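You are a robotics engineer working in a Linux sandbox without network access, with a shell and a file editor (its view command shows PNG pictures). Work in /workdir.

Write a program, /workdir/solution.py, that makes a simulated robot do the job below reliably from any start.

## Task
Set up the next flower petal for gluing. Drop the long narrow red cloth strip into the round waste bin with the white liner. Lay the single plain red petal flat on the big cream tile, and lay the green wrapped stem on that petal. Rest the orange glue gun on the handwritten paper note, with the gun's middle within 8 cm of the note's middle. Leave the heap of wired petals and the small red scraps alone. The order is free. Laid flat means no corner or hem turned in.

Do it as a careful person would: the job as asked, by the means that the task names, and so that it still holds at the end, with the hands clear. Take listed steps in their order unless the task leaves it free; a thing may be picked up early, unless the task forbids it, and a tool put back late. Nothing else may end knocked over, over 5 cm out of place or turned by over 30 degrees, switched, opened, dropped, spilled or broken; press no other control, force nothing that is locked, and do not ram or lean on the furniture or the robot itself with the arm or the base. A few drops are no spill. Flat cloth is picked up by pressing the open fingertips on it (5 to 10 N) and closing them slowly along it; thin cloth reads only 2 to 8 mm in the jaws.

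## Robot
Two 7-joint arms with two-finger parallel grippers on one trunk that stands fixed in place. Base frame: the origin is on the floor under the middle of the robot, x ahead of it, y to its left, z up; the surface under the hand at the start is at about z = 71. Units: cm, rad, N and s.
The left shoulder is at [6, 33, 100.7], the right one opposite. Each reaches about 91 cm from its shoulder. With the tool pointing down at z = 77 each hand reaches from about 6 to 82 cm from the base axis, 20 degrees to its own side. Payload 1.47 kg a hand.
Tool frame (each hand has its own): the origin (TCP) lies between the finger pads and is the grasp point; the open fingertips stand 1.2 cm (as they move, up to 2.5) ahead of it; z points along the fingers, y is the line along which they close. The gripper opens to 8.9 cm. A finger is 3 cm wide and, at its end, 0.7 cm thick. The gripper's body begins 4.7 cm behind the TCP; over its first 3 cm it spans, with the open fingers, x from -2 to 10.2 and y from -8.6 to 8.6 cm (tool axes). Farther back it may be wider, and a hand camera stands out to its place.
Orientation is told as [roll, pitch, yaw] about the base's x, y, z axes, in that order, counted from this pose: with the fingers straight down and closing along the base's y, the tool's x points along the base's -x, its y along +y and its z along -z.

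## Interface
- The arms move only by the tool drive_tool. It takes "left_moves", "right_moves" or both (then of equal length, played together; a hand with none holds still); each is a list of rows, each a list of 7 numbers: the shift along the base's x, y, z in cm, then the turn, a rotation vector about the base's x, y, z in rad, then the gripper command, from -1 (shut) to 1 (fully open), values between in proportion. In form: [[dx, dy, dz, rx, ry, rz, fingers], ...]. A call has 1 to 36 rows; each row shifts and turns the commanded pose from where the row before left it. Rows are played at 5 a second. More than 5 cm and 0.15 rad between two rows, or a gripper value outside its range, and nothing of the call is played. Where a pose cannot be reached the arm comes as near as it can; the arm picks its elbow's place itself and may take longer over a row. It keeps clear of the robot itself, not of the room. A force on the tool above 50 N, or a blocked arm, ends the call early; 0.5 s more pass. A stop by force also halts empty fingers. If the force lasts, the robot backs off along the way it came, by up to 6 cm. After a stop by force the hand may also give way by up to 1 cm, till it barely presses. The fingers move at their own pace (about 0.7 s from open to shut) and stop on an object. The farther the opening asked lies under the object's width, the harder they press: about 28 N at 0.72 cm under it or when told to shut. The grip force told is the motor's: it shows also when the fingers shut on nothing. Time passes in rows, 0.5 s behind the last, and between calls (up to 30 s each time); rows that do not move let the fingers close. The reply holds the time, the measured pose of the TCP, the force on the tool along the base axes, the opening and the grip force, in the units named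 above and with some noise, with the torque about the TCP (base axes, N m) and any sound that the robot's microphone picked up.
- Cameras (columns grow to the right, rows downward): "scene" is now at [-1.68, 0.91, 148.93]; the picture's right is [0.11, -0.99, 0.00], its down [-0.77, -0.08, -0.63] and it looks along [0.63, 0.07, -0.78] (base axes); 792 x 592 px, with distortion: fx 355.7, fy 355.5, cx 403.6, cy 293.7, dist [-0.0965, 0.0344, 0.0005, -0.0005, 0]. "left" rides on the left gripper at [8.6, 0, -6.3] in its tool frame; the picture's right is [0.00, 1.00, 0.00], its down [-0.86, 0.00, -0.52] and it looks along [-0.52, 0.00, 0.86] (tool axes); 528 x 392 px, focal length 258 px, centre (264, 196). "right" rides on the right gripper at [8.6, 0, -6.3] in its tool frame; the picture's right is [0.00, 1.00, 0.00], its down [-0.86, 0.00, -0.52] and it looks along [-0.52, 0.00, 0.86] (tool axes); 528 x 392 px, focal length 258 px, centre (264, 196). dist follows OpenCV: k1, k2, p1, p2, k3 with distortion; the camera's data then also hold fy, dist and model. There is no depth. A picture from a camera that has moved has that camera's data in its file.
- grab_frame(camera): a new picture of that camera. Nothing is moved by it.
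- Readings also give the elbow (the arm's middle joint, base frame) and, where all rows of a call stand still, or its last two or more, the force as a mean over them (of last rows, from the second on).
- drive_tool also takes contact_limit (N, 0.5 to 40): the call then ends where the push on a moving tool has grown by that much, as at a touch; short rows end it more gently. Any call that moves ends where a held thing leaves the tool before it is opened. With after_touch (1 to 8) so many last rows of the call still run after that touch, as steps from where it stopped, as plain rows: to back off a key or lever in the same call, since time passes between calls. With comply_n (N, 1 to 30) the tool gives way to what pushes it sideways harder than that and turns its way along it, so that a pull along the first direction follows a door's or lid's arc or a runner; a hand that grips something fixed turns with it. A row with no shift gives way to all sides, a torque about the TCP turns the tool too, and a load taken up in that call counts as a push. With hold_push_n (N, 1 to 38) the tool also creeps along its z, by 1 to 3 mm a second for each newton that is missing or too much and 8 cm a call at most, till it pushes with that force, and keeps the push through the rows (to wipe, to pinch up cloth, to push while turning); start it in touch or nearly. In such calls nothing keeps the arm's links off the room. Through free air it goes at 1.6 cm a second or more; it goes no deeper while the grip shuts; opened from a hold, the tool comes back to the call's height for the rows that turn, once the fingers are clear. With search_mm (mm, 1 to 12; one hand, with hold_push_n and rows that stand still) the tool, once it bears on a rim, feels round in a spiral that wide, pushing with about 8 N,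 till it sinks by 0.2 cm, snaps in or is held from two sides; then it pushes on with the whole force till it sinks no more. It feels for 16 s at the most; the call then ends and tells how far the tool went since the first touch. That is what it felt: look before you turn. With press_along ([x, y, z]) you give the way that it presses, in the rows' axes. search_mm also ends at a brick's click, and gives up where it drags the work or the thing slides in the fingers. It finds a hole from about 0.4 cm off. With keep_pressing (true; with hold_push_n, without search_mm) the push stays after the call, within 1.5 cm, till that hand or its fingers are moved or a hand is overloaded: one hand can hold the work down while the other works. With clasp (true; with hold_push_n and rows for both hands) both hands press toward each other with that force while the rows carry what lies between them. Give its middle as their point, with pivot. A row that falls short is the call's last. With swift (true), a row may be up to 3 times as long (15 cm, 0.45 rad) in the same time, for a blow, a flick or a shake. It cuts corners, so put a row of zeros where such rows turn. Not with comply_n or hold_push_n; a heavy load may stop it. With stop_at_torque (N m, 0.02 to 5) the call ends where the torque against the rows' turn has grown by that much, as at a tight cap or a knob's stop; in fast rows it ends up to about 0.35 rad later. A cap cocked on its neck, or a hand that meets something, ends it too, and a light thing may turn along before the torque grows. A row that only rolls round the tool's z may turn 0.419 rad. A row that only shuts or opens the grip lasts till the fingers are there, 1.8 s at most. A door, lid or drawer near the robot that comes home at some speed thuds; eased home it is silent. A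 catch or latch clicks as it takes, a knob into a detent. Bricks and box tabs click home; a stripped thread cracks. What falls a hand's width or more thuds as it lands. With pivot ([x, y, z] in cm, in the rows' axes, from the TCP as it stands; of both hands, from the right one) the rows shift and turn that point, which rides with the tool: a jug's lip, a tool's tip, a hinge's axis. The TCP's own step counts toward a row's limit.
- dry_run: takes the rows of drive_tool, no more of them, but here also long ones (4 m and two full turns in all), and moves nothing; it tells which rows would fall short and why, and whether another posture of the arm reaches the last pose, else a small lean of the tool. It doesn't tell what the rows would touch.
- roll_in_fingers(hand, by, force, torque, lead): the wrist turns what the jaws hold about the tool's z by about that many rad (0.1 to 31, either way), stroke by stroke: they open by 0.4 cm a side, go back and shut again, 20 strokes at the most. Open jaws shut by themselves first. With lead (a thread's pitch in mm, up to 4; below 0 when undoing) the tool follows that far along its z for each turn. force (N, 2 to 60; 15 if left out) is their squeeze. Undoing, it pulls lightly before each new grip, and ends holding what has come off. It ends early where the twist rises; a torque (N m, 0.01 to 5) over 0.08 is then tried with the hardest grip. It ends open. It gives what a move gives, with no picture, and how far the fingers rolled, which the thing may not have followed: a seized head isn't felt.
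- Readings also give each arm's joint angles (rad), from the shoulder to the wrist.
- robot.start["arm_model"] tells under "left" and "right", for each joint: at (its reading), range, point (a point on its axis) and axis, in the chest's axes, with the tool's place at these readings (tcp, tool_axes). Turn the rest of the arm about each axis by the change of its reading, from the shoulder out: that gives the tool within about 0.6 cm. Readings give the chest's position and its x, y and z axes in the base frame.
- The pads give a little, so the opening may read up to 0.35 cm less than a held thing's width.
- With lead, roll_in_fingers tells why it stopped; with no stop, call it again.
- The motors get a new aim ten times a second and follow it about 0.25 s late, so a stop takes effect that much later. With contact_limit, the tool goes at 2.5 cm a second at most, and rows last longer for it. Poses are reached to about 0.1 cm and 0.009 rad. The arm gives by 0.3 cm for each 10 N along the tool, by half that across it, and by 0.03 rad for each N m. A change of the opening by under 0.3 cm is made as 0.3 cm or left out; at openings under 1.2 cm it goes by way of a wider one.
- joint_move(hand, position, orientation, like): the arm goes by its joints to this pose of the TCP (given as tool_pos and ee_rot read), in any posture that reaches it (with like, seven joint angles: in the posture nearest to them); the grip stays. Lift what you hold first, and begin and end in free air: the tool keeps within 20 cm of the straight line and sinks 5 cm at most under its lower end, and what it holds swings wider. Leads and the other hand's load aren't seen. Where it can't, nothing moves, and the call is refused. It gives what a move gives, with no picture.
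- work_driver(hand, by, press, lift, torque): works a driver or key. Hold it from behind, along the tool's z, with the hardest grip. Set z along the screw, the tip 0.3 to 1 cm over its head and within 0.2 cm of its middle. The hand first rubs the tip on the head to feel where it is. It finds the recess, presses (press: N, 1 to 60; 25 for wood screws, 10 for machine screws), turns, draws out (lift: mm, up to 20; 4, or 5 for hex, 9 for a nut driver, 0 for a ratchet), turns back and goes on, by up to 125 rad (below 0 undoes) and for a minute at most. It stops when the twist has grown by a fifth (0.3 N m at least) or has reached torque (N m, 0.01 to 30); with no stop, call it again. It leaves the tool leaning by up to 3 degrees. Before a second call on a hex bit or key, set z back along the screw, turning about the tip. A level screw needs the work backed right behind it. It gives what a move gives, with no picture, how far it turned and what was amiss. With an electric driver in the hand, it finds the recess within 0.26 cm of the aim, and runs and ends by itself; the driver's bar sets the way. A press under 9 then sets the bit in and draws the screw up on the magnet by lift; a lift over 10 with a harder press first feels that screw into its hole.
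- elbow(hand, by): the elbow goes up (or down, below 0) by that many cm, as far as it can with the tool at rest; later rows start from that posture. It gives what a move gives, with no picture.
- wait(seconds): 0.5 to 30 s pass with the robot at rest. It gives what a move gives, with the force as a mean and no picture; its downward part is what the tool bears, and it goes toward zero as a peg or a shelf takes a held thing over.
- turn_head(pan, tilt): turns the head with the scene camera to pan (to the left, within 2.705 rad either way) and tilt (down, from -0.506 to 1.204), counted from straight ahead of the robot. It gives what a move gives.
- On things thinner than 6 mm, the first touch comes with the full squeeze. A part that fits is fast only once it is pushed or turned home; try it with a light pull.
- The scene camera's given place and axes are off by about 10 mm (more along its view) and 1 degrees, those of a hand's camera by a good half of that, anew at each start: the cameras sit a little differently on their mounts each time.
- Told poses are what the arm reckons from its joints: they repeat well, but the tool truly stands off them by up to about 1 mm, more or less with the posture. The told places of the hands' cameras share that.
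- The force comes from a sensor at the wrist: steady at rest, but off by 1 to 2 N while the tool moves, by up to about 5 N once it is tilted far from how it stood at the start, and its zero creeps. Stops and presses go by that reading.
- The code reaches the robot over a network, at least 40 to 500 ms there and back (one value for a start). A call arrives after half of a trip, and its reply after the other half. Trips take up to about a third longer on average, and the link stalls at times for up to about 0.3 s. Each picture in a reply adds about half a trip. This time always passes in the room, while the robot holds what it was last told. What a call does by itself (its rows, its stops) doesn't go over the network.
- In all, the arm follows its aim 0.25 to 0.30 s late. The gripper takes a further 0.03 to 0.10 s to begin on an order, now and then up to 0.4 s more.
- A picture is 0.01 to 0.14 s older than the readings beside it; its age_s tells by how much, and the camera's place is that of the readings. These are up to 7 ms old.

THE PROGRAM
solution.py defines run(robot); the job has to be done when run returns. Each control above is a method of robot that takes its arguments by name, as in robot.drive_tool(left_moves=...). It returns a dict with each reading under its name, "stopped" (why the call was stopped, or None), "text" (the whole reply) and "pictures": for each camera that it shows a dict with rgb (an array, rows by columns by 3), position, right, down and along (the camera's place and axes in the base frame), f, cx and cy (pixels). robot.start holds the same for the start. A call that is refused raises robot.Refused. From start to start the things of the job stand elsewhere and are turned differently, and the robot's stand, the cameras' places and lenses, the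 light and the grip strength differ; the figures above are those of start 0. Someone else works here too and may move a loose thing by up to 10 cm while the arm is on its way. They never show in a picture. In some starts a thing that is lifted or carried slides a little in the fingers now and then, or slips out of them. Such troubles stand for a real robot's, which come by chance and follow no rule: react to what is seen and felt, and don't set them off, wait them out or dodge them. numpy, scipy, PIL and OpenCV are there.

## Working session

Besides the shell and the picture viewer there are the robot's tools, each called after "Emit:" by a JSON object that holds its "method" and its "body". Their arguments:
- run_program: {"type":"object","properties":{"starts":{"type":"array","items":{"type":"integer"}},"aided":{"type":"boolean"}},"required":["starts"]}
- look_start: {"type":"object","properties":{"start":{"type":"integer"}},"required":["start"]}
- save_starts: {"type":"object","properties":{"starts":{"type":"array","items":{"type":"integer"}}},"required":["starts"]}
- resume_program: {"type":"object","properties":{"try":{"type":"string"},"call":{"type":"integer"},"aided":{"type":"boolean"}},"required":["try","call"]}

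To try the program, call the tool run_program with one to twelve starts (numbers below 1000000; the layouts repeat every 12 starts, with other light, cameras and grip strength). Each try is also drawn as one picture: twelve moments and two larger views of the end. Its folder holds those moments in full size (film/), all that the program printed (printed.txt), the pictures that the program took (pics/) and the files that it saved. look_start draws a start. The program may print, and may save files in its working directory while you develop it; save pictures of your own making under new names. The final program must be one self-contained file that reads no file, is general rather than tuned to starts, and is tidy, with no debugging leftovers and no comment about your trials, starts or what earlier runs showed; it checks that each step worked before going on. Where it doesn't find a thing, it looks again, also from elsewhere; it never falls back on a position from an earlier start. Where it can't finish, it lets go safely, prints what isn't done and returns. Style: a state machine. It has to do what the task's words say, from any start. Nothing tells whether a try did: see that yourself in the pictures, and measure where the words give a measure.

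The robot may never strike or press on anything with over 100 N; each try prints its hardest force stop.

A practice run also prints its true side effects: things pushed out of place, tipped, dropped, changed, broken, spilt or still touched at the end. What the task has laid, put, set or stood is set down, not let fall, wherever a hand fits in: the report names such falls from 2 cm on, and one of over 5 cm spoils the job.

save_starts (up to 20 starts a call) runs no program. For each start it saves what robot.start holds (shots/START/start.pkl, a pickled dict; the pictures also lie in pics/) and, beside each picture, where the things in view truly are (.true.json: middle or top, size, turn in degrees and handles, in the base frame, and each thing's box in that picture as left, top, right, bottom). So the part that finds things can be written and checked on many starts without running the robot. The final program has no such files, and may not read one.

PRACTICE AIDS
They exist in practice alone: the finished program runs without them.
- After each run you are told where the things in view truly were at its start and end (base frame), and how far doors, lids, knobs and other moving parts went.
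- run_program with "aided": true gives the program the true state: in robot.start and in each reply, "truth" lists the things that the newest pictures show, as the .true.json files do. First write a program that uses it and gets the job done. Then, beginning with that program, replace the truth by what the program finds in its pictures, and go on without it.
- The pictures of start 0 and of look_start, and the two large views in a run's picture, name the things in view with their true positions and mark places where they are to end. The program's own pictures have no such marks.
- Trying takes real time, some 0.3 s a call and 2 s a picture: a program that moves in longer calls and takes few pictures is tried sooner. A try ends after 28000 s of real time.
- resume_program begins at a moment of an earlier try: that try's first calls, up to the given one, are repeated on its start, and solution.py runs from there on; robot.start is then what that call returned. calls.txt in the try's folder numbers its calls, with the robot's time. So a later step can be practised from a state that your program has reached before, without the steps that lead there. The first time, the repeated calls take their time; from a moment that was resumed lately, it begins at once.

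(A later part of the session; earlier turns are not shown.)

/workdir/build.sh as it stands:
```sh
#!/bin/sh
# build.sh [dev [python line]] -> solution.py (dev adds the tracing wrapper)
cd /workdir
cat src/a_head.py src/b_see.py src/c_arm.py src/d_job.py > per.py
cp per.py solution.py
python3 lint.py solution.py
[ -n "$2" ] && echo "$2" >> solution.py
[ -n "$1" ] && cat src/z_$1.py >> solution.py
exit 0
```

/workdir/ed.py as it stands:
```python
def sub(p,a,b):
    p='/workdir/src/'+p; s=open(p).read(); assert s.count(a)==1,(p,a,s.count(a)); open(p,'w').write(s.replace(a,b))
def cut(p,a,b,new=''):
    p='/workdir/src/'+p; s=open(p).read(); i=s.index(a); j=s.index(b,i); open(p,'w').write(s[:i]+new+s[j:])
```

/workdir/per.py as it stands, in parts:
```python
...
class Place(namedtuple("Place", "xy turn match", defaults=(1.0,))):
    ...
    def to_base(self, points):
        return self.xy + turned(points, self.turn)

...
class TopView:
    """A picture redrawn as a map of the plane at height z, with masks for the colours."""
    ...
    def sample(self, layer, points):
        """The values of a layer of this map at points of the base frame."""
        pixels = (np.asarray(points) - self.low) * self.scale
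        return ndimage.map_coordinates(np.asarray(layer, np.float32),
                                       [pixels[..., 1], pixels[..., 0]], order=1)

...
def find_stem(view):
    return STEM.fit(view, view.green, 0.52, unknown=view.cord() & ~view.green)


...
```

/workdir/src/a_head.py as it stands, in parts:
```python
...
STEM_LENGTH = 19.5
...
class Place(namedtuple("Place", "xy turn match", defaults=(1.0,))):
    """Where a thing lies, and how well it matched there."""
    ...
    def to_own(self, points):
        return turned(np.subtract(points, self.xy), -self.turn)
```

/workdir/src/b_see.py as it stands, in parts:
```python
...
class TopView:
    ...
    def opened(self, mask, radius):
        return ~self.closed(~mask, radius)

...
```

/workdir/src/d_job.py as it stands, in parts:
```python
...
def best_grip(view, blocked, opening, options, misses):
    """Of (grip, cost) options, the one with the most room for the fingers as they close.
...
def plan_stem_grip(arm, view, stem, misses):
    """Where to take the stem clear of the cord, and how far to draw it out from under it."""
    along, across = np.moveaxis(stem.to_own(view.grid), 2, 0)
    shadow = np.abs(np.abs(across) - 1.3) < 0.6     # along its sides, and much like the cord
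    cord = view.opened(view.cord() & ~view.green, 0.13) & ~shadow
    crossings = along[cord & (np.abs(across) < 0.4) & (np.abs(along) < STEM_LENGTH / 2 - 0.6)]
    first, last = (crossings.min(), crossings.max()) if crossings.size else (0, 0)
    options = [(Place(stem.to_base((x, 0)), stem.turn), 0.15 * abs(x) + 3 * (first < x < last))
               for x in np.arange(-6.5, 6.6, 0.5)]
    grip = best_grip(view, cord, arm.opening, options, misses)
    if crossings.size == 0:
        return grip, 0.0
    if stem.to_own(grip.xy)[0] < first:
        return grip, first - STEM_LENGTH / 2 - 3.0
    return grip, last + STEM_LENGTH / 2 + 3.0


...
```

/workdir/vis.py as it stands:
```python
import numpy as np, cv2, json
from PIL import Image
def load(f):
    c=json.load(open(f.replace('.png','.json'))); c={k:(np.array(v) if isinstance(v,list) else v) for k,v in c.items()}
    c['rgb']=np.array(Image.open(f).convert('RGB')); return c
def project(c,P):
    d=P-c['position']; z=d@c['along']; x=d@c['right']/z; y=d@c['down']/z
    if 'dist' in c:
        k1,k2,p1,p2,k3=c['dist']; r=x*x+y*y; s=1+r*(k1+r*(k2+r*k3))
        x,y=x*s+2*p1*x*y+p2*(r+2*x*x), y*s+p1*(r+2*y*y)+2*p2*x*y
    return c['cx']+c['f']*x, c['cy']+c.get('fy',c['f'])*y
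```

```bash
cd /workdir; sed -n 330,800p src/d_job.py; cat src/z_dev.py; cat t12.py
```

```text
        if "stem" not in self.places:
            return False
        axis = self.places["stem"].to_base(STEM_AXIS)
        return (tile_margin(self.places["tile"], axis).max() > 2.0
                or distance(axis, self.places["petal"].xy).min() < 7.0)

    def choose(self):
        first_states = {"strip": self.take_strip, "petal": self.take_petal,
                        "stem": self.take_stem, "gun": self.take_gun}
        for step, state in first_states.items():
            if step in self.done or self.attempts[step] >= ATTEMPTS_PER_STEP:
                continue
            if step == "stem" and "petal" not in self.done:
                continue
            if all(name in self.places for name in NEEDS[step]):
                self.attempts[step] += 1
                return self.take_stem if step == "petal" and self.stem_in_the_way() else state
        return self.finish

    def recover(self):
        self.left.put_back()
        self.right.put_back()
        return self.survey

    def finish(self):
        for arm in (self.left, self.right):
            try:
                arm.put_back()
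            except (Setback, self.robot.Refused) as trouble:
                print(f"The {arm.side} hand could not get clear: {trouble}")
        for step, words in STEPS.items():
            print(f"{'Done' if step in self.done else 'NOT DONE'}: {words}")

    # ------------------------------------------------------------ the strip

    def take_strip(self):
        self.strip_let_go = False
        if self.right.range_to(self.places["strip"].xy) > LEANING_REACH + 2:
            return self.fetch_strip_nearer
        self.goal, self.goal_view = self.aim_twice(self.right, "bin", self.places["bin"].xy, TILE_Z)
        if not self.pinch_strip(self.right):
            return self.fetch_strip_nearer
        return self.drop_strip

    def pinch_strip(self, arm):
        """Pinch the strip and lift it; tells whether it was in this arm's reach."""
        near = self.places["strip"]
        z = self.surface_z(near.xy)
        arm.opening = 3.5
        arm.point_at(near.xy, z, *arm.stance(near))
        view = arm.look(near.xy, z)
        grips = [grip_on_strip(patch, arm.shoulder) for patch in narrow_patches(view, view.red)]
        grip = min(grips, key=lambda place: distance(place.xy, near.xy), default=None)
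        if grip is None or distance(grip.xy, near.xy) > 7:
            raise Setback("the strip is not where it was")
        if arm.range_to(grip.xy) > LEANING_REACH:
            return False
        yaw, lean = arm.stance(grip)
        arm.point_at(grip.xy, z, yaw, lean, back=7.0)
        self.confirm(arm, "strip", "red", grip.xy, view)
        arm.pinch(grip.xy, z, yaw, lean)
        arm.check_load("strip")
        arm.move(arm.position + (*4 * np.sin(lean) * heading(yaw), 13), pace=1.5)
        arm.check_load("strip")
        return True

    def fetch_strip_nearer(self):
        """The left hand lays the strip on the tile's corner that the right hand reaches best."""
        arm = self.left
        self.right.park()
        if "tile" not in self.places or not self.pinch_strip(arm):
            raise Setback("neither hand reaches the strip")
        spot = Place(self.places["tile"].xy - (12.0, 10.0), 0.0)
        arm.move([*spot.xy + (6.0, 0.0), CLEAR_Z], lean=0.4, pace=2.0)
        arm.move([*spot.xy, TILE_Z + 4.5], *arm.stance(spot), pace=1.0)
        arm.set_down(TILE_Z + 1.0)
        arm.rise_to(CLEAR_Z)
        return self.survey

    def drop_strip(self):
        arm, middle = self.right, self.goal.xy
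        if arm.position[1] > middle[1] + 25:    # go round the scraps, not over them
            arm.move([middle[0] - 12, middle[1] + 22, CLEAR_Z], lean=0.0, pace=2.0)
        yaw = arm.middle_yaw(middle)
        over = middle + 1.5 * heading(yaw)      # the long end hangs out under the camera
        arm.move([*over, CLEAR_Z], yaw, 0.0, pace=2.0)
        arm.check_load("strip")
        arm.move([*over, TILE_Z + 4.0], pace=1.5)
        arm.check_load("strip")
        arm.work_fingers([5.0] * 6)
        arm.taken_at = None
        self.strip_let_go = True
        arm.rise_to(CLEAR_Z)
        return self.check_strip

    def check_strip(self):
        """There is more red in the bin than before, and none hangs over its rim."""
        arm, middle, before = self.right, self.goal.xy, self.goal_view
        arm.point_at(middle, TILE_Z, arm.middle_yaw(middle) - np.pi / 2)
        after = before.renewed(arm.picture())
        radius = distance(after.grid, middle)
        fresh = after.coloured & ~before.grown(before.coloured, 0.4) & before.seen
        on_rim = fresh & after.red & (np.abs(radius - LINER_RADIUS) < 1.5)
        if after.area(fresh & (radius < BIN_MOUTH_RADIUS)) < 0.5 or after.area(on_rim) > 1.0:
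            raise Setback("the strip is not seen to lie in the bin")
        self.done.add("strip")
        return self.survey

    # ------------------------------------------------------------ the petal

    def take_petal(self):
        arm, near = self.left, self.places["petal"].xy
        z = self.surface_z(near)
        arm.opening = FULL_OPENING
        front = self.places["tile"].xy - (11.0, 0.0)
        arm.point_at(front, TILE_Z, arm.middle_yaw(front), 0.3, back=27.0)
        tile = self.identify(arm.look(front, TILE_Z, radius=33), "tile", self.places["tile"].xy)
        overview = self.overview
        self.goal = plan_petal(arm, tile, self.room_around(overview.cord(), "tile", tile))
        arm.opening = 3.0
        look = self.aim_twice if arm.range_to(near) < UPRIGHT_REACH - 5 else self.aim
        petal, view = look(arm, "petal", near, z)
        grip = plan_petal_grip(arm, view, petal, self.tried_grips["petal"])
        yaw, lean = arm.stance(grip, UPRIGHT_REACH + 1)
        arm.point_at(grip.xy, z, yaw, lean, back=15.0)
        arm.point_at(grip.xy, z, yaw, lean, back=6.5)
        self.confirm(arm, "petal", "red", grip.xy, view)
        self.tried_grips["petal"].append(grip.xy)
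        arm.pinch(grip.xy, z, yaw, lean)
        arm.check_load("petal")
        spot = self.goal.to_base(petal.to_own(grip.xy))
        yaw += self.goal.turn - petal.turn
        self.release = Place(spot, arm.middle_yaw(spot) + wrapped(yaw - arm.middle_yaw(spot)))
        return self.lay_petal

    def lay_petal(self):
        """Bring the petal down on a slant, so that it is drawn out as it meets the tile."""
        arm, spot, yaw = self.left, self.release.xy, self.release.turn
        high = TILE_Z + 11.0
        arm.move([*arm.position[:2], high], pace=1.5)
        arm.check_load("petal")
        arm.move([*spot + 4.0 * heading(arm.middle_yaw(spot)), high], yaw, 0.0, pace=2.5)
        arm.check_load("petal")
        arm.move([*spot, TILE_Z + 3.6], pace=1.0)
        arm.check_load("petal")
        arm.set_down(TILE_Z + 1.5)
        return self.smooth_petal

    def smooth_petal(self):
        """Spread the fingertips over what is left of the fold."""
        arm = self.left
        arm.opening = 1.3
        arm.move([*self.goal.xy, TILE_Z + 5.0], pace=1.5)
        if arm.feel_down_to(TILE_Z + 1.5):
            arm.work_fingers([1.3] * 5, push=6)
            arm.work_fingers(np.arange(1.7, 6.5, 0.4), push=6)
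        arm.rise_to(CLEAR_Z - 3, pace=1.5)
        return self.check_petal

    def inspect_petal(self, near):
        """Look at the petal on the tile; if it does not lie well, its step is open again."""
        self.left.opening = FULL_OPENING
        petal, view = self.aim(self.left, "petal", near, TILE_Z)
        fault = petal_fault(view, petal)
        if fault:
            self.done -= {"petal", "stem"}
            raise Setback(fault)
        return petal, view

    def check_petal(self):
        self.inspect_petal(self.goal.xy)
        self.done.add("petal")
        return self.survey

    # ------------------------------------------------------------ the stem

    def take_stem(self):
        """Take the stem, to lay it on the petal or, before that is laid, out of the way."""
        arm, near = self.left, self.places["stem"].xy
        if "petal" in self.done:
            self.goal, self.goal_view = self.inspect_petal(self.places["petal"].xy)
        else:
            self.goal = plan_stem_aside(self.overview, self.places["tile"])
        z = self.surface_z(near)
        arm.opening = STEM_WIDTH + 2.0
        stem, view = self.aim(arm, "stem", near, z + STEM_WIDTH / 2)
        grip, draw = plan_stem_grip(arm, view, stem, self.tried_grips["stem"])
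        yaw, lean = arm.stance(grip, UPRIGHT_REACH + 1)
        arm.point_at(grip.xy, z, yaw, lean, back=15.0)
        arm.point_at(grip.xy, z, yaw, lean, back=7.5)
        self.confirm(arm, "stem", "green", grip.xy, view)
        self.tried_grips["stem"].append(grip.xy)
        arm.grasp(grip.xy, z + 0.4, STEM_WIDTH)
        arm.check_load("stem")
        if draw:
            arm.rise_to(PLATFORM_Z + 3.6, pace=0.8)
            arm.move([*grip.to_base((draw, 0)), arm.position[2]], pace=1.0, contact_limit=12)
        self.release = plan_release(arm, stem, Place(grip.xy, yaw), self.goal)
        return self.lay_stem

    def lay_stem(self):
        arm = self.left
        grip_height = 0.4 + fingertip_lead(STEM_WIDTH)
        high = TILE_Z + grip_height + 2.3
        arm.rise_to(high, pace=0.8)
        arm.check_load("stem")
        arm.move([*self.release.xy, high], self.release.turn, pace=1.5, contact_limit=12)
        arm.check_load("stem")
        if "petal" in self.done:
            self.confirm(arm, "petal", "red", self.goal.xy, self.goal_view)
        arm.set_down(self.surface_z(self.goal.xy) + grip_height - 0.6)
        arm.rise_to(CLEAR_Z - 3)
        return self.check_stem if "petal" in self.done else self.survey

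    def check_stem(self):
        petal, view = self.inspect_petal(self.goal.xy)
        stem = find_stem(TopView(view.picture, view.low, view.high, TILE_Z + STEM_WIDTH / 2, 8))
        if stem is None or distance(stem.xy, petal.xy) > 4.5:
            raise Setback("the stem does not lie on the petal")
        self.done.add("stem")
        return self.survey

    # ------------------------------------------------------------ the glue gun

    def room_for_gun(self, note):
        overview = self.overview
        behind = overview.grid[..., 0] > self.places["note"].xy[0]
        blocked = behind & overview.coloured & ~overview.grown(overview.orange, 2) | overview.green
        if "bin" in self.places:
            blocked |= distance(overview.grid, self.places["bin"].xy) < BIN_RADIUS
        return self.room_around(overview.opened(blocked, 0.5), "note", note)

    def view_note(self, near):
        """The note, the gun if it lies there, and the view that shows them."""
        self.right.opening = FULL_OPENING
        note, view = self.aim(self.right, "note", near, TABLE_Z)
        gun = find_gun(TopView(view.picture, view.low, view.high, GUN_MIDDLE_Z, 8))
        return note, gun if gun and distance(gun.xy, note.xy) < 6.5 else None, view

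    def take_gun(self):
        arm = self.right
        note, gun, view = self.view_note(self.places["note"].xy)
        home = self.note_home or note
        if gun and has_strayed(note, home):
            return self.return_note
        arm.opening = HANDLE_WIDTH + 2.6
        gun, view = self.aim_twice(arm, "gun", self.places["gun"].xy, GUN_MIDDLE_Z)
        rest = plan_gun(arm, gun, note, home, self.room_for_gun(note))
        grip, swing = gun.to_base(GUN_GRIP), wrapped(rest.turn - gun.turn)
        halfway = (grip + rest.to_base(GUN_GRIP)) / 2
        yaw = arm.yaw_across(halfway, gun.turn + np.pi / 2 + swing / 2) - swing / 2
        self.goal = note
        self.release = Place(rest.to_base(GUN_GRIP), yaw + swing)
        arm.point_at(grip, GUN_MIDDLE_Z, yaw, back=15.0)
        arm.point_at(grip, GUN_MIDDLE_Z, yaw, back=6.5)
        self.confirm(arm, "gun", "orange", grip, view)
        arm.grasp(grip, TABLE_Z + 0.65, HANDLE_WIDTH)
        arm.check_load("gun")
        self.note_home = home
        return self.rest_gun

    def rest_gun(self):
        """Carry the gun low, so that its cord does not sweep the bench."""
        arm = self.right
        z = arm.position[2]
        arm.rise_to(z + 3.3, pace=0.8)
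        arm.check_load("gun")
        arm.move([*self.release.xy, z + 3.3], self.release.turn, 0.0, pace=1.5, contact_limit=12)
        arm.check_load("gun")
        arm.set_down(z - 0.6)
        arm.rise_to(CLEAR_Z)
        return self.check_gun

    def return_note(self):
        """The cord may drag the note away; slide it home with the gun riding on it."""
        arm = self.right
        note, gun, view = self.view_note(self.places["note"].xy)
        if gun is None:
            raise Setback("the gun is no longer on the note")
        self.goal = plan_return(arm, gun, note, self.note_home, self.room_for_gun(note))
        start, arm.opening = plan_press(arm, view, gun, note, self.goal)
        end = carried_along(start, note, self.goal)
        offset = arm.yaw_across(start.xy, (start.turn + end.turn) / 2) - (start.turn + end.turn) / 2
        start, end = (place._replace(turn=place.turn + offset) for place in (start, end))
        arm.point_at(start.xy, TABLE_Z, start.turn, back=15.0)
        arm.slide_sheet(start, end)
        arm.rise_to(CLEAR_Z)
        return self.check_gun

    def check_gun(self):
        self.robot.wait(seconds=2.0)            # the cord may still pull the gun round
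        note, gun, _ = self.view_note(self.goal.xy)
        if gun is None:
            raise Setback("the gun is not near the note's middle")
        if gun.to_base(GUN_STICK)[:, 0].min() < PLATFORM_X + 0.8:
            raise Setback("the glue stick is too near the robot")
        if has_strayed(note, self.note_home, 3.5, 0.35):
            raise Setback("the note has been dragged out of place")
        self.done.add("gun")
        return self.survey


def run(robot):
    Job(robot).run()


# ---- development tracing (not part of the final program)
_LOG = open("log.txt", "w")
_TRUTH = {}
_NAMES = {"gun": "hot glue gun", "note": "handwritten note", "bin": "waste bin", "tile": "work tile", "petal": "plain petal", "stem": "wrapped flower stem", "strip": "cloth strip"}
_T = [0, 0]
def _log(*a):
    print(f"[{_T[1]:3d} {_T[0]:5.1f}]", *a, file=_LOG, flush=True)
def _r(x, n=1):
    return np.round(np.asarray(x, float), n).tolist()
class _Spy:
    def __init__(s, r):
        s._r = r; s.start = r.start; s.Refused = r.Refused
    def __getattr__(s, n):
        f = getattr(s._r, n)
        def call(**k):
            r = f(**k); _T[1] += 1; _T[0] = r.get("time", _T[0])
            for t in r.get("truth") or []:
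                old = _TRUTH.get(t["name"])
                if old and t["name"] in _NAMES.values() and distance(_c(old), _c(t)) > 1.0:
                    _log("   truth", t["name"], _r(_c(old)), "->", _r(_c(t)), t.get("yaw") if "yaw" in t else _ct(t), t.get("tilt"), t.get("lies_open"), t.get("top_z"))
                _TRUTH[t["name"]] = t
            if r.get("stopped") and k.get("contact_limit") != 3:
                _log("   STOP", r["stopped"][:150])
            return r
        return call
def _ct(t):
    c = np.array(t["own_corners"]); return round(np.degrees(bearing(c[3] + c[2] - c[0] - c[1])))
def _c(t):
    return np.array(t.get("centre", t.get("top")))
def _cmp(name, p):
    t = _TRUTH.get(_NAMES[name])
    if p is None: return f"{name}=None"
    return f"{name}={_r(p.xy)} {np.degrees(p.turn):.0f} m{p.match:.2f}" + (f" err{_r(p.xy - _c(t)[:2])}" if t else "")
def _wrap(owner, name, show):
    f = owner[name] if isinstance(owner, dict) else getattr(owner, name)
    def g(*a, **k):
        r = f(*a, **k); _log(name, show(r, *a)); return r
    g.__name__ = name
    owner.__setitem__(name, g) if isinstance(owner, dict) else setattr(owner, name, g)
_arm = lambda a: f"{a.side} p{_r(a.position)} yaw{a.yaw:.2f} lean{a.lean:.2f} gap{a.gap} gf{a.reading('grasp_force')} F{_r(a.reading('contact_force'))}"
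_wrap(Job, "survey", lambda r, j: str(sorted(j.done)) + " " + " ".join(f"{n}:{p.match:.2f}" for n, p in j.places.items()))
_wrap(Job, "sight", lambda r, j, arm, name, *a: _cmp(name, r[0]))
_wrap(Job, "aim_twice", lambda r, j, arm, name, *a: _cmp(name, r[0]) + f" shift{_r(arm.camera_shift, 2)}")
_wrap(globals(), "changed_share", lambda r, *a: f"{r:.3f}")
for _n in ("plan_gun", "plan_return"): _wrap(globals(), _n, lambda r, a, g, n, h, room: f"stray{_r(n.xy - h.xy)} {np.degrees(wrapped(n.turn - h.turn, np.pi)):.0f} {_r(r.xy)} off{_r(r.xy - n.xy)} swing{np.degrees(r.turn - g.turn):.0f} tip{_r(r.to_base(GUN_STICK[0]))}")
_wrap(globals(), "plan_petal", lambda r, a, t, room: f"{_r(r.xy)} turn{np.degrees(r.turn):.0f} margin{tile_margin(t, r.xy):.1f}")
_wrap(globals(), "plan_stem_grip", lambda r, a, v, s, m: f"along{_r(s.to_own(r[0].xy)[0])} draw{_r(r[1])}")
_wrap(globals(), "plan_petal_grip", lambda r, a, v, p, m: f"{_r(p.to_own(r.xy))}")
def _pf(r, view, petal):
    o = view.polygon(petal.to_base(PETAL.outline)); free = view.seen & ~view.grown(view.green, 1.0); d = view.depth_in(o); t = _TRUTH.get("plain petal", {})
    return f"{r} missing{[_r(view.area(free & ~view.red & (d > x))) for x in (.3, .5, .8)]} red{view.area(view.red & view.grown(o, 1)):.0f} true open {t.get('lies_open')} top {t.get('top_z')}"
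_wrap(globals(), "petal_fault", _pf)
_wrap(globals(), "plan_press", lambda r, a, v, g, n, goal: f"{_r(r[0].xy - n.xy)} {np.degrees(r[0].turn):.0f} w{r[1]}")
for _n in ("slide_sheet", "pinch", "grasp", "feel_down_to", "check_load"):
    _wrap(Arm, _n, lambda r, a, *x: f"{r} " + _arm(a))
_wrap(Arm, "move", lambda r, a, *x: _arm(a)) if globals().get("_MOVES") else None
def run(robot):
    job = Job(_Spy(robot))
    for _s in globals().get("_SKIP", ()):
        job.attempts[_s] = 99; NEEDS[_s] = ()
    if globals().get("_HOME"):
        job.note_home = Place(np.array(_HOME[:2]), np.radians(_HOME[2]))
    for _a in (job.left, job.right):
        _a.yaw = _a.sign * 3.14 + wrapped(_a.yaw - _a.sign * 3.14) if robot.start["time"] > 1 else _a.yaw
    job.run()
import glob,sys
from per import *
from vis import load
class A: opening=4.1
for f in '010_start7/pics/076 012_start2/pics/081 012_start3/pics/080 018_start13/pics/082 018_start16/pics/085 018_start17/pics/107 018_start20/pics/087 018_start20/pics/112'.split():
    c=load(f'runs/{f}_left.png'); m=(c['position']+c['along']*(c['position'][2]-72)/-c['along'][2]*0.6)[:2]
    v=TopView(c,m-20,m+20,72.05,8); s=find_stem(v); g,d=plan_stem_grip(A,v,s,[]); print(f,np.round(s.to_own(g.xy)[0],1),round(d,1),round(np.degrees(s.turn)))
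for s in (13,16,17,20):
    fs=sorted(glob.glob(f'runs/018_start{s}/pics/*right.png')); out=[]
    for a,b in ((2,5),(2,1)):
        c=load(fs[a]); m=(c['position']+c['along']*(c['position'][2]-72)/-c['along'][2]*0.6)[:2]
        before=TopView(c,m-20,m+20,TILE_Z,8); p=find_bin(before); after=before.renewed(load(fs[b])); r=distance(after.grid,p.xy)
        fresh=after.coloured&~before.grown(before.coloured,0.4)&before.seen
        out.append((after.area(fresh&(r<7.5)),after.area(fresh&after.red&(abs(r-9.5)<1.5))))
    print(s,np.round(out,2).tolist())
for f in sorted(glob.glob('runs/018_start20/pics/*left.png'))[-4:]:
    c=load(f); m=np.array([76.,27]); v=TopView(c,m-23,m+23,TILE_Z,8); print(f[-13:],find_petal(v,distance(v.grid,m)>17))
```

```bash
cd /workdir; cat t11.py; cat > t13.py <<'E'
import sys,glob
from per import *
from vis import load
from PIL import Image
rows=[]
for f in sys.argv[1:]:
    c=load(f'runs/{f}_left.png'); m=(c['position']+c['along']*(c['position'][2]-72)/-c['along'][2]*0.6)[:2]
    v=TopView(c,m-20,m+20,72.05,8); s=find_stem(v)
    x,y=np.meshgrid(np.arange(-13,13,1/22),np.arange(-5,5,1/22)); P=s.to_base(np.dstack([x,y]))
    rgb=np.dstack([v.sample(v.rgb[...,k],P) for k in range(3)]).clip(0,255)
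    cord=v.sample(v.cord(),P)>.5; green=v.sample(v.green,P)>.5
    mk=np.dstack([cord*255,green*160,0*cord])
    rows.append(np.hstack([rgb,mk]))
Image.fromarray(np.vstack(rows).astype(np.uint8)).save('tmp/m.png')
E
python3 t13.py 010_start7/pics/076 018_start20/pics/087 018_start20/pics/112 012_start2/pics/081 018_start13/pics/082
```

```text
import glob,json,sys,re
from per import *
from vis import load
from PIL import Image
# hover pictures of the stem
rows=[]
for d in sys.argv[1:]:
  for f in sorted(glob.glob(f'runs/{d}/pics/*left.png'))[1:14]:
    c=load(f)
    if not (93<c['position'][2]<99 and c['position'][0]<60): continue
    m=(c['position']+c['along']*(c['position'][2]-72)/-c['along'][2]*0.6)[:2]
    v=TopView(c,m-20,m+20,72.05,8); s=find_stem(v)
    if s is None or distance(s.xy,m)>5: continue
    grey=cv2.GaussianBlur(v.rgb.max(axis=2),(0,0),0.12*v.scale); beside=cv2.morphologyEx(grey,cv2.MORPH_CLOSE,v.disc(0.8))
    dark=np.clip(1-(grey+3)/beside,0,1)*v.seen
    al,ac=np.meshgrid(np.arange(-12,12,.1),np.arange(-5,5,.1)); P=s.to_base(np.dstack([al,ac]))
    rgb=np.dstack([v.sample(v.rgb[...,i],P) for i in range(3)]); D=v.sample(dark,P); G=v.sample(v.green,P)
    col=np.zeros_like(rgb); col[D>.2]=(0,0,255); col[D>.3]=(0,255,255); col[D>.4]=(255,255,0); col[D>.5]=(255,0,0); col[(G>.5)&(D<=.2)]=(0,90,0)
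    rows.append(np.vstack([np.clip(rgb*1.3,0,255),col]).astype('u1')); print(f)
rows+= [rows[0]*0]*(-len(rows)%5)
Image.fromarray(np.vstack([np.hstack(rows[i:i+5]) for i in range(0,len(rows),5)])).save('tmp/m.png')
```

View /workdir/tmp/m.png

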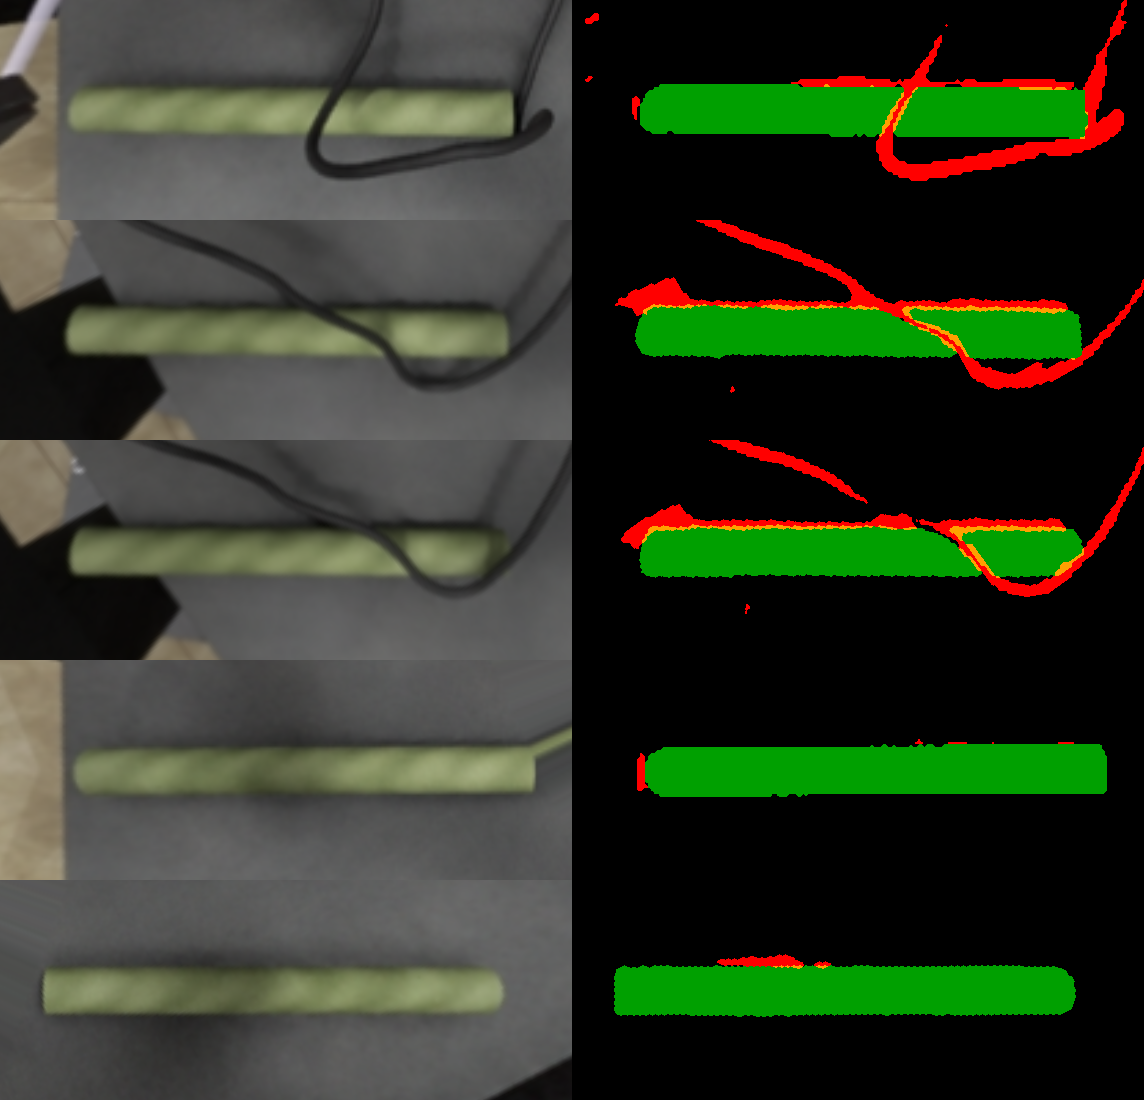

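```bash
cd /workdir; python3 - <<'E'
from ed import sub
sub('src/d_job.py','''    cord = view.opened(view.cord() & ~view.green, 0.13) & ~shadow
    crossings = along[cord & (np.abs(across) < 0.4) & (np.abs(along) < STEM_LENGTH / 2 - 0.6)]
    first, last = (crossings.min(), crossings.max()) if crossings.size else (0, 0)
    options = [(Place(stem.to_base((x, 0)), stem.turn), 0.15 * abs(x) + 3 * (first < x < last))
               for x in np.arange(-6.5, 6.6, 0.5)]
    grip = best_grip(view, cord, arm.opening, options, misses)
    if crossings.size == 0:
        return grip, 0.0
    if stem.to_own(grip.xy)[0] < first:
''','''    cord = view.cord() & ~shadow
    crossings = along[cord & (np.abs(across) < 0.4) & (np.abs(along) < STEM_LENGTH / 2 - 0.6)]
    spots = np.arange(-6.5, 6.6, 0.5)
    costs = 0.15 * np.abs(spots)
    if crossings.size:
        first, last = crossings.min(), crossings.max()
        costs += 0.5 * np.maximum(0, 6 - np.maximum(first - spots, spots - last))
    options = [(Place(stem.to_base((x, 0)), stem.turn), cost) for x, cost in zip(spots, costs)]
    grip = best_grip(view, cord, arm.opening, options, misses)
    if crossings.size == 0:
        return grip, 0.0
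    if stem.to_own(grip.xy)[0] < first:
''')
E
./build.sh dev; python3 t12.py | head -8
```

```text
unused local contour in __init__
unused globals []
unused methods []
long lines [314, 646, 653]
010_start7/pics/076 -2.5 0.0 0
012_start2/pics/081 0.0 0.0 0
012_start3/pics/080 0.0 0.0 64
018_start13/pics/082 0.0 0.0 117
018_start16/pics/085 0.0 0.0 52
018_start17/pics/107 1.0 0.0 94
018_start20/pics/087 -5.5 0.0 30
018_start20/pics/112 2.0 -8.2 36Traceback (most recent call last):
  File "<stdin>", line 2, in <module>
  File "/workdir/ed.py", line 2, in sub
    p='/workdir/src/'+p; s=open(p).read(); assert s.count(a)==1,(p,a,s.count(a)); open(p,'w').write(s.replace(a,b))
                           ~~~~^^^
FileNotFoundError: [Errno 2] No such file or directory: '/workdir/src/src/d_job.py'
```

```bash
cd /workdir; python3 - <<'E'
from ed import sub
sub('d_job.py','''    cord = view.opened(view.cord() & ~view.green, 0.13) & ~shadow
    crossings = along[cord & (np.abs(across) < 0.4) & (np.abs(along) < STEM_LENGTH / 2 - 0.6)]
    first, last = (crossings.min(), crossings.max()) if crossings.size else (0, 0)
    options = [(Place(stem.to_base((x, 0)), stem.turn), 0.15 * abs(x) + 3 * (first < x < last))
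               for x in np.arange(-6.5, 6.6, 0.5)]
    grip = best_grip(view, cord, arm.opening, options, misses)
    if crossings.size == 0:
        return grip, 0.0
    if stem.to_own(grip.xy)[0] < first:
''','''    cord = view.cord() & ~shadow
    crossings = along[cord & (np.abs(across) < 0.4) & (np.abs(along) < STEM_LENGTH / 2 - 0.6)]
    spots = np.arange(-6.5, 6.6, 0.5)
    costs = 0.15 * np.abs(spots)
    if crossings.size:
        first, last = crossings.min(), crossings.max()
        costs += 0.5 * np.maximum(0, 6 - np.maximum(first - spots, spots - last))
    options = [(Place(stem.to_base((x, 0)), stem.turn), cost) for x, cost in zip(spots, costs)]
    grip = best_grip(view, cord, arm.opening, options, misses)
    if crossings.size == 0:
        return grip, 0.0
    if stem.to_own(grip.xy)[0] < first:
''')
E
./build.sh dev; python3 t12.py | head -8
```

```text
unused local contour in __init__
unused globals []
unused methods []
long lines [314, 646, 653]
010_start7/pics/076 -4.5 -11.4 0
012_start2/pics/081 0.0 0.0 0
012_start3/pics/080 0.0 0.0 64
018_start13/pics/082 0.0 0.0 117
018_start16/pics/085 0.0 0.0 52
018_start17/pics/107 1.0 0.0 94
018_start20/pics/087 -4.0 -10.4 30
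018_start20/pics/112 -3.0 -8.2 36
```

Emit:
{"method": "run_program", "body": {"starts": [20,12,18], "aided": true}}

```text
start 20: the program ran to its end; ended at 844 s after 377 calls; force stops 0; side effects: none; picture: runs/019_start20/film.png
truly, at the start (base frame, cm): cloth strip middle [74.1, 8.2, 72.9], its own corners [[82.2, 11.2, 72.9], [65.6, 6.8, 72.8], [66.0, 5.4, 72.7], [82.6, 9.7, 72.8]], 100% lying open; waste bin middle [66.2, -34.2, 61.8], turned -90.0 degrees; plain petal middle [35.9, 25.0, 71.2], its own corners [[29.2, 29.7, 71.0], [26.7, 22.0, 71.0], [40.8, 18.3, 71.0], [43.0, 29.8, 71.0]], 100% lying open; work tile top [78.8, 17.0, 72.7], turned -90.0 degrees; wrapped flower stem middle [30.0, 1.0, 72.0], turned 30.0 degrees; hot glue gun middle [38.4, -19.0, 72.3], turned 19.0 degrees; handwritten note middle [36.0, -35.0, 71.0], its own corners [[27.4, -25.5, 71.0], [29.4, -44.5, 71.0], [44.7, -45.6, 71.0], [42.7, -24.5, 71.0]], 100% lying open; glue gun switch middle [34.0, -19.3, 73.7], turned to 12.0 degrees (shut -12.0, open 12.0); glue gun trigger middle [37.6, -20.6, 72.4], turned to -0.0 degrees (shut 0.0, open 22.0); glue stick in the gun middle [26.6, -27.8, 72.4], slid to 0.0 (shut 0.0, open 9.0); glue gun cord middle [60.0, -3.7, 73.7]; cloth offcut middle [67.2, -14.2, 72.1], its own corners [[66.1, -15.8, 72.0], [68.4, -14.2, 72.1], [68.3, -12.7, 72.0], [66.0, -14.3, 72.0]], 100% lying open; cloth offcut middle [67.9, -20.9, 72.1], its own corners [[66.1, -21.7, 72.0], [69.6, -21.2, 72.0], [69.7, -20.1, 72.0], [66.2, -20.5, 72.0]], 100% lying open; cloth offcut middle [67.5, -12.1, 72.1], its own corners [[66.0, -12.9, 72.0], [68.8, -12.5, 72.1], [68.9, -11.2, 72.0], [66.1, -11.7, 72.0]], 100% lying open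; cloth offcut middle [69.3, -17.4, 72.1], its own corners [[68.6, -18.3, 72.0], [70.9, -17.5, 72.1], [70.0, -16.5, 72.1], [67.8, -17.4, 72.0]], 100% lying open; cloth offcut middle [69.3, -15.1, 72.1], its own corners [[68.1, -15.4, 72.1], [70.6, -16.5, 72.2], [70.5, -14.9, 72.2], [68.0, -13.7, 72.0]], 100% lying open
truly, at the end (base frame, cm): cloth strip middle [67.2, -31.7, 52.6], its own corners [[72.7, -36.6, 51.8], [59.8, -31.6, 51.8], [59.7, -31.6, 53.3], [72.8, -36.6, 53.3]], 46% lying open; waste bin middle [66.2, -34.2, 61.8], turned -90.0 degrees; plain petal middle [69.1, 28.1, 75.1], its own corners [[65.0, 25.6, 79.5], [64.5, 19.9, 76.1], [73.0, 29.3, 72.9], [72.1, 34.5, 75.8]], 42% lying open; work tile top [78.8, 17.0, 72.7], turned -90.0 degrees; wrapped flower stem middle [36.7, 0.6, 72.0], turned -90.0 degrees; hot glue gun middle [56.6, 5.9, 73.5], turned -45.0 degrees; handwritten note middle [36.0, -34.9, 71.0], its own corners [[27.4, -25.5, 71.0], [29.6, -44.5, 71.0], [44.9, -45.4, 71.0], [42.6, -24.3, 71.0]], 100% lying open; stem wire middle [63.9, 40.9, 72.1], turned -7.0 degrees; stem wire middle [64.0, 40.6, 72.1], turned -7.0 degrees; stem wire middle [64.2, 41.2, 72.1], turned -7.0 degrees; stem wire middle [65.0, 39.1, 72.1], turned -5.0 degrees; stem wire middle [65.0, 40.3, 72.1], turned -7.0 degrees; stem wire middle [65.0, 40.0, 72.1], turned -6.0 degrees; stem wire middle [65.3, 38.8, 72.1], turned -5.0 degrees; stem wire middle [65.3, 38.2, 72.1], turned -4.0 degrees; stem wire middle [65.6, 39.4, 72.1], turned -6.0 degrees
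truly, parts that move: glue gun switch turns from -12 (shut) to 12 (open) degrees: 12 at the start, 11.4 to 12 on the way, 12 at the end; glue gun trigger turns from 0 (shut) to 22 (open) degrees: -0 at the start, -0 to -0 on the way, -0 at the end; glue stick in the gun slides from 0 (shut) to 90 (open) mm: 0 at the start, 0 to 0 on the way, 0 at the end
Setback in check_stem: the petal does not lie flat
Setback in check_petal: the petal does not lie flat
Setback in take_petal: the petal has moved
Setback in take_petal: the petal has moved
Setback in take_petal: the petal has moved
Setback in take_petal: the petal has moved
Setback in take_petal: the petal has moved
Setback in take_gun: the fingers came down on something
Setback in take_gun: the fingers came down on something
Setback in take_gun: the fingers came down on something
Setback in take_gun: the fingers came down on something
Setback in take_gun: the fingers came down on something
Setback in take_gun: the fingers came down on something
Setback in take_gun: the fingers came down on something
Setback in take_gun: the fingers came down on something
Done: drop the strip into the bin
NOT DONE: lay the petal flat on the tile
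NOT DONE: lay the stem on the petal
NOT DONE: rest the glue gun on the note

start 12: the program ran to its end; ended at 247 s after 110 calls; force stops 0; side effects: none; picture: runs/019_start12/film.png
truly, at the start (base frame, cm): cloth strip middle [69.1, 18.3, 72.9], its own corners [[77.2, 21.2, 72.9], [60.6, 16.8, 72.8], [61.0, 15.4, 72.7], [77.6, 19.7, 72.8]], 100% lying open; waste bin middle [61.2, -24.2, 61.8], turned -90.0 degrees; plain petal middle [30.9, 35.0, 71.2], its own corners [[24.2, 39.7, 71.0], [21.7, 32.0, 71.0], [35.8, 28.3, 71.0], [38.0, 39.8, 71.0]], 100% lying open; work tile top [73.8, 27.0, 72.7], turned -90.0 degrees; wrapped flower stem middle [35.2, 15.1, 72.0], turned 149.0 degrees; hot glue gun middle [36.1, -5.3, 72.3], turned -66.0 degrees; handwritten note middle [31.0, -25.0, 71.0], its own corners [[22.5, -15.5, 71.0], [24.4, -34.5, 71.0], [39.7, -35.6, 71.0], [37.7, -14.5, 71.0]], 100% lying open; glue gun switch middle [35.5, -0.9, 73.7], turned to 12.0 degrees (shut -12.0, open 12.0); glue gun trigger middle [34.5, -4.6, 72.3], turned to -0.0 degrees (shut 0.0, open 22.0); glue stick in the gun middle [26.5, 5.8, 72.3], slid to 0.0 (shut 0.0, open 9.0); cloth offcut middle [62.9, -10.9, 72.1], its own corners [[61.1, -11.6, 72.0], [64.6, -11.2, 72.0], [64.7, -10.1, 72.0], [61.2, -10.5, 72.0]], 100% lying open; cloth offcut middle [62.2, -4.2, 72.1], its own corners [[61.1, -5.8, 72.0], [63.4, -4.2, 72.1], [63.3, -2.7, 72.0], [61.0, -4.3, 72.0]], 100% lying open
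truly, at the end (base frame, cm): cloth strip middle [61.4, -22.5, 52.6], its own corners [[68.1, -25.5, 51.8], [54.4, -24.7, 51.8], [54.1, -24.5, 53.3], [68.1, -25.5, 53.3]], 49% lying open; waste bin middle [61.2, -24.2, 61.8], turned -90.0 degrees; plain petal middle [67.3, 32.8, 73.0], its own corners [[60.6, 37.3, 72.7], [58.2, 29.6, 72.7], [72.5, 26.3, 73.4], [74.3, 37.7, 73.3]], 100% lying open; work tile top [73.8, 27.0, 72.7], turned -90.0 degrees; wrapped flower stem middle [68.4, 31.8, 73.8], turned -180.0 degrees; hot glue gun middle [35.3, -23.2, 72.3], turned -63.0 degrees; handwritten note middle [31.0, -25.0, 71.0], its own corners [[22.4, -15.5, 71.0], [24.5, -34.5, 71.0], [39.8, -35.5, 71.0], [37.7, -14.5, 71.0]], 100% lying open; glue gun trigger middle [33.6, -22.6, 72.4], turned to -0.0 degrees (shut 0.0, open 22.0); glue gun switch middle [34.3, -18.8, 73.7], turned to 12.0 degrees (shut -12.0, open 12.0); stem wire middle [60.3, 48.2, 72.1], turned -4.0 degrees; stem wire middle [60.0, 49.1, 72.1], turned -5.0 degrees; stem wire middle [60.3, 48.8, 72.1], turned -5.0 degrees; stem wire middle [59.0, 50.6, 72.1], turned -7.0 degrees; stem wire middle [58.9, 50.9, 72.1], turned -7.0 degrees; stem wire middle [61.1, 47.9, 72.1], turned -4.0 degrees; stem wire middle [60.0, 50.0, 72.1], turned -6.0 degrees
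truly, parts that move: glue gun switch turns from -12 (shut) to 12 (open) degrees: 12 at the start, 12 to 12 on the way, 12 at the end; glue gun trigger turns from 0 (shut) to 22 (open) degrees: -0 at the start, -0 to -0 on the way, -0 at the end; glue stick in the gun slides from 0 (shut) to 90 (open) mm: 0 at the start, 0 to 0 on the way, 0 at the end
Done: drop the strip into the bin
Done: lay the petal flat on the tile
Done: lay the stem on the petal
Done: rest the glue gun on the note

start 18: the program ran to its end; ended at 265 s after 108 calls; force stops 0; side effects: none; picture: runs/019_start18/film.png
truly, at the start (base frame, cm): cloth strip middle [79.1, 13.2, 72.9], its own corners [[87.2, 16.2, 72.9], [70.6, 11.8, 72.8], [71.0, 10.4, 72.7], [87.6, 14.7, 72.8]], 100% lying open; waste bin middle [71.2, -29.2, 61.8], turned -90.0 degrees; plain petal middle [40.9, 30.0, 71.2], its own corners [[34.2, 34.7, 71.0], [31.7, 27.0, 71.0], [45.8, 23.3, 71.0], [48.0, 34.8, 71.0]], 100% lying open; work tile top [83.8, 22.0, 72.7], turned -90.0 degrees; wrapped flower stem middle [38.3, 8.8, 72.0], turned -155.0 degrees; hot glue gun middle [45.0, -11.1, 72.3], turned -19.0 degrees; handwritten note middle [41.0, -30.0, 71.0], its own corners [[32.4, -20.5, 71.0], [34.4, -39.5, 71.0], [49.7, -40.6, 71.0], [47.7, -19.5, 71.0]], 100% lying open; glue gun switch middle [41.3, -8.6, 73.7], turned to 12.0 degrees (shut -12.0, open 12.0); glue gun trigger middle [43.4, -11.9, 72.3], turned to -0.0 degrees (shut 0.0, open 22.0); glue stick in the gun middle [30.3, -10.8, 72.3], slid to 0.0 (shut 0.0, open 9.0); cloth offcut middle [72.2, -9.2, 72.1], its own corners [[71.1, -10.8, 72.0], [73.4, -9.2, 72.1], [73.3, -7.7, 72.0], [71.0, -9.3, 72.0]], 100%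 lying open; cloth offcut middle [72.5, -7.1, 72.1], its own corners [[71.0, -7.9, 72.0], [73.8, -7.5, 72.1], [73.9, -6.2, 72.0], [71.1, -6.7, 72.0]], 100% lying open; cloth offcut middle [72.9, -15.9, 72.1], its own corners [[71.1, -16.7, 72.0], [74.6, -16.2, 72.0], [74.7, -15.1, 72.0], [71.2, -15.5, 72.0]], 100% lying open; cloth offcut middle [74.3, -10.1, 72.1], its own corners [[73.1, -10.4, 72.1], [75.6, -11.5, 72.2], [75.5, -9.9, 72.2], [73.0, -8.7, 72.0]], 100% lying open; cloth offcut middle [74.3, -12.4, 72.1], its own corners [[73.6, -13.3, 72.0], [75.9, -12.5, 72.1], [75.0, -11.5, 72.1], [72.8, -12.4, 72.0]], 100% lying open; glue gun cord middle [75.4, -2.2, 73.4]
truly, at the end (base frame, cm): cloth strip middle [70.3, -26.6, 52.7], its own corners [[77.9, -27.1, 51.8], [64.3, -30.5, 51.8], [64.3, -30.8, 53.3], [77.9, -27.1, 53.3]], 46% lying open; waste bin middle [71.2, -29.2, 61.8], turned -90.0 degrees; plain petal middle [74.9, 33.3, 72.8], its own corners [[71.1, 26.1, 72.7], [79.1, 24.7, 72.7], [80.8, 39.2, 72.8], [69.1, 39.7, 73.1]], 100% lying open; work tile top [83.8, 22.0, 72.7], turned -90.0 degrees; wrapped flower stem middle [76.3, 32.6, 73.8], turned 97.0 degrees; hot glue gun middle [43.3, -27.7, 72.3], turned -9.0 degrees; handwritten note middle [41.0, -30.0, 71.0], its own corners [[32.5, -20.5, 71.0], [34.4, -39.5, 71.0], [49.7, -40.6, 71.0], [47.7, -19.5, 71.0]], 100% lying open; glue gun switch middle [39.2, -25.8, 73.7], turned to 12.0 degrees (shut -12.0, open 12.0); glue gun trigger middle [41.8, -28.7, 72.4], turned to -0.0 degrees (shut 0.0, open 22.0); glue stick in the gun middle [28.8, -29.8, 72.4], slid to 0.0 (shut 0.0, open 9.0); stem wire middle [68.9, 45.9, 72.1], turned -7.0 degrees; stem wire middle [69.0, 45.6, 72.1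], turned -7.0 degrees; stem wire middle [69.2, 46.2, 72.1], turned -7.0 degrees; stem wire middle [70.0, 44.1, 72.1], turned -5.0 degrees; stem wire middle [70.3, 43.2, 72.1], turned -4.0 degrees; stem wire middle [70.3, 43.8, 72.1], turned -5.0 degrees
truly, parts that move: glue gun switch turns from -12 (shut) to 12 (open) degrees: 12 at the start, 12 to 12 on the way, 12 at the end; glue gun trigger turns from 0 (shut) to 22 (open) degrees: -0 at the start, -0 to -0 on the way, -0 at the end; glue stick in the gun slides from 0 (shut) to 90 (open) mm: 0 at the start, 0 to 0 on the way, 0 at the end
Done: drop the strip into the bin
Done: lay the petal flat on the tile
Done: lay the stem on the petal
Done: rest the glue gun on the note
```

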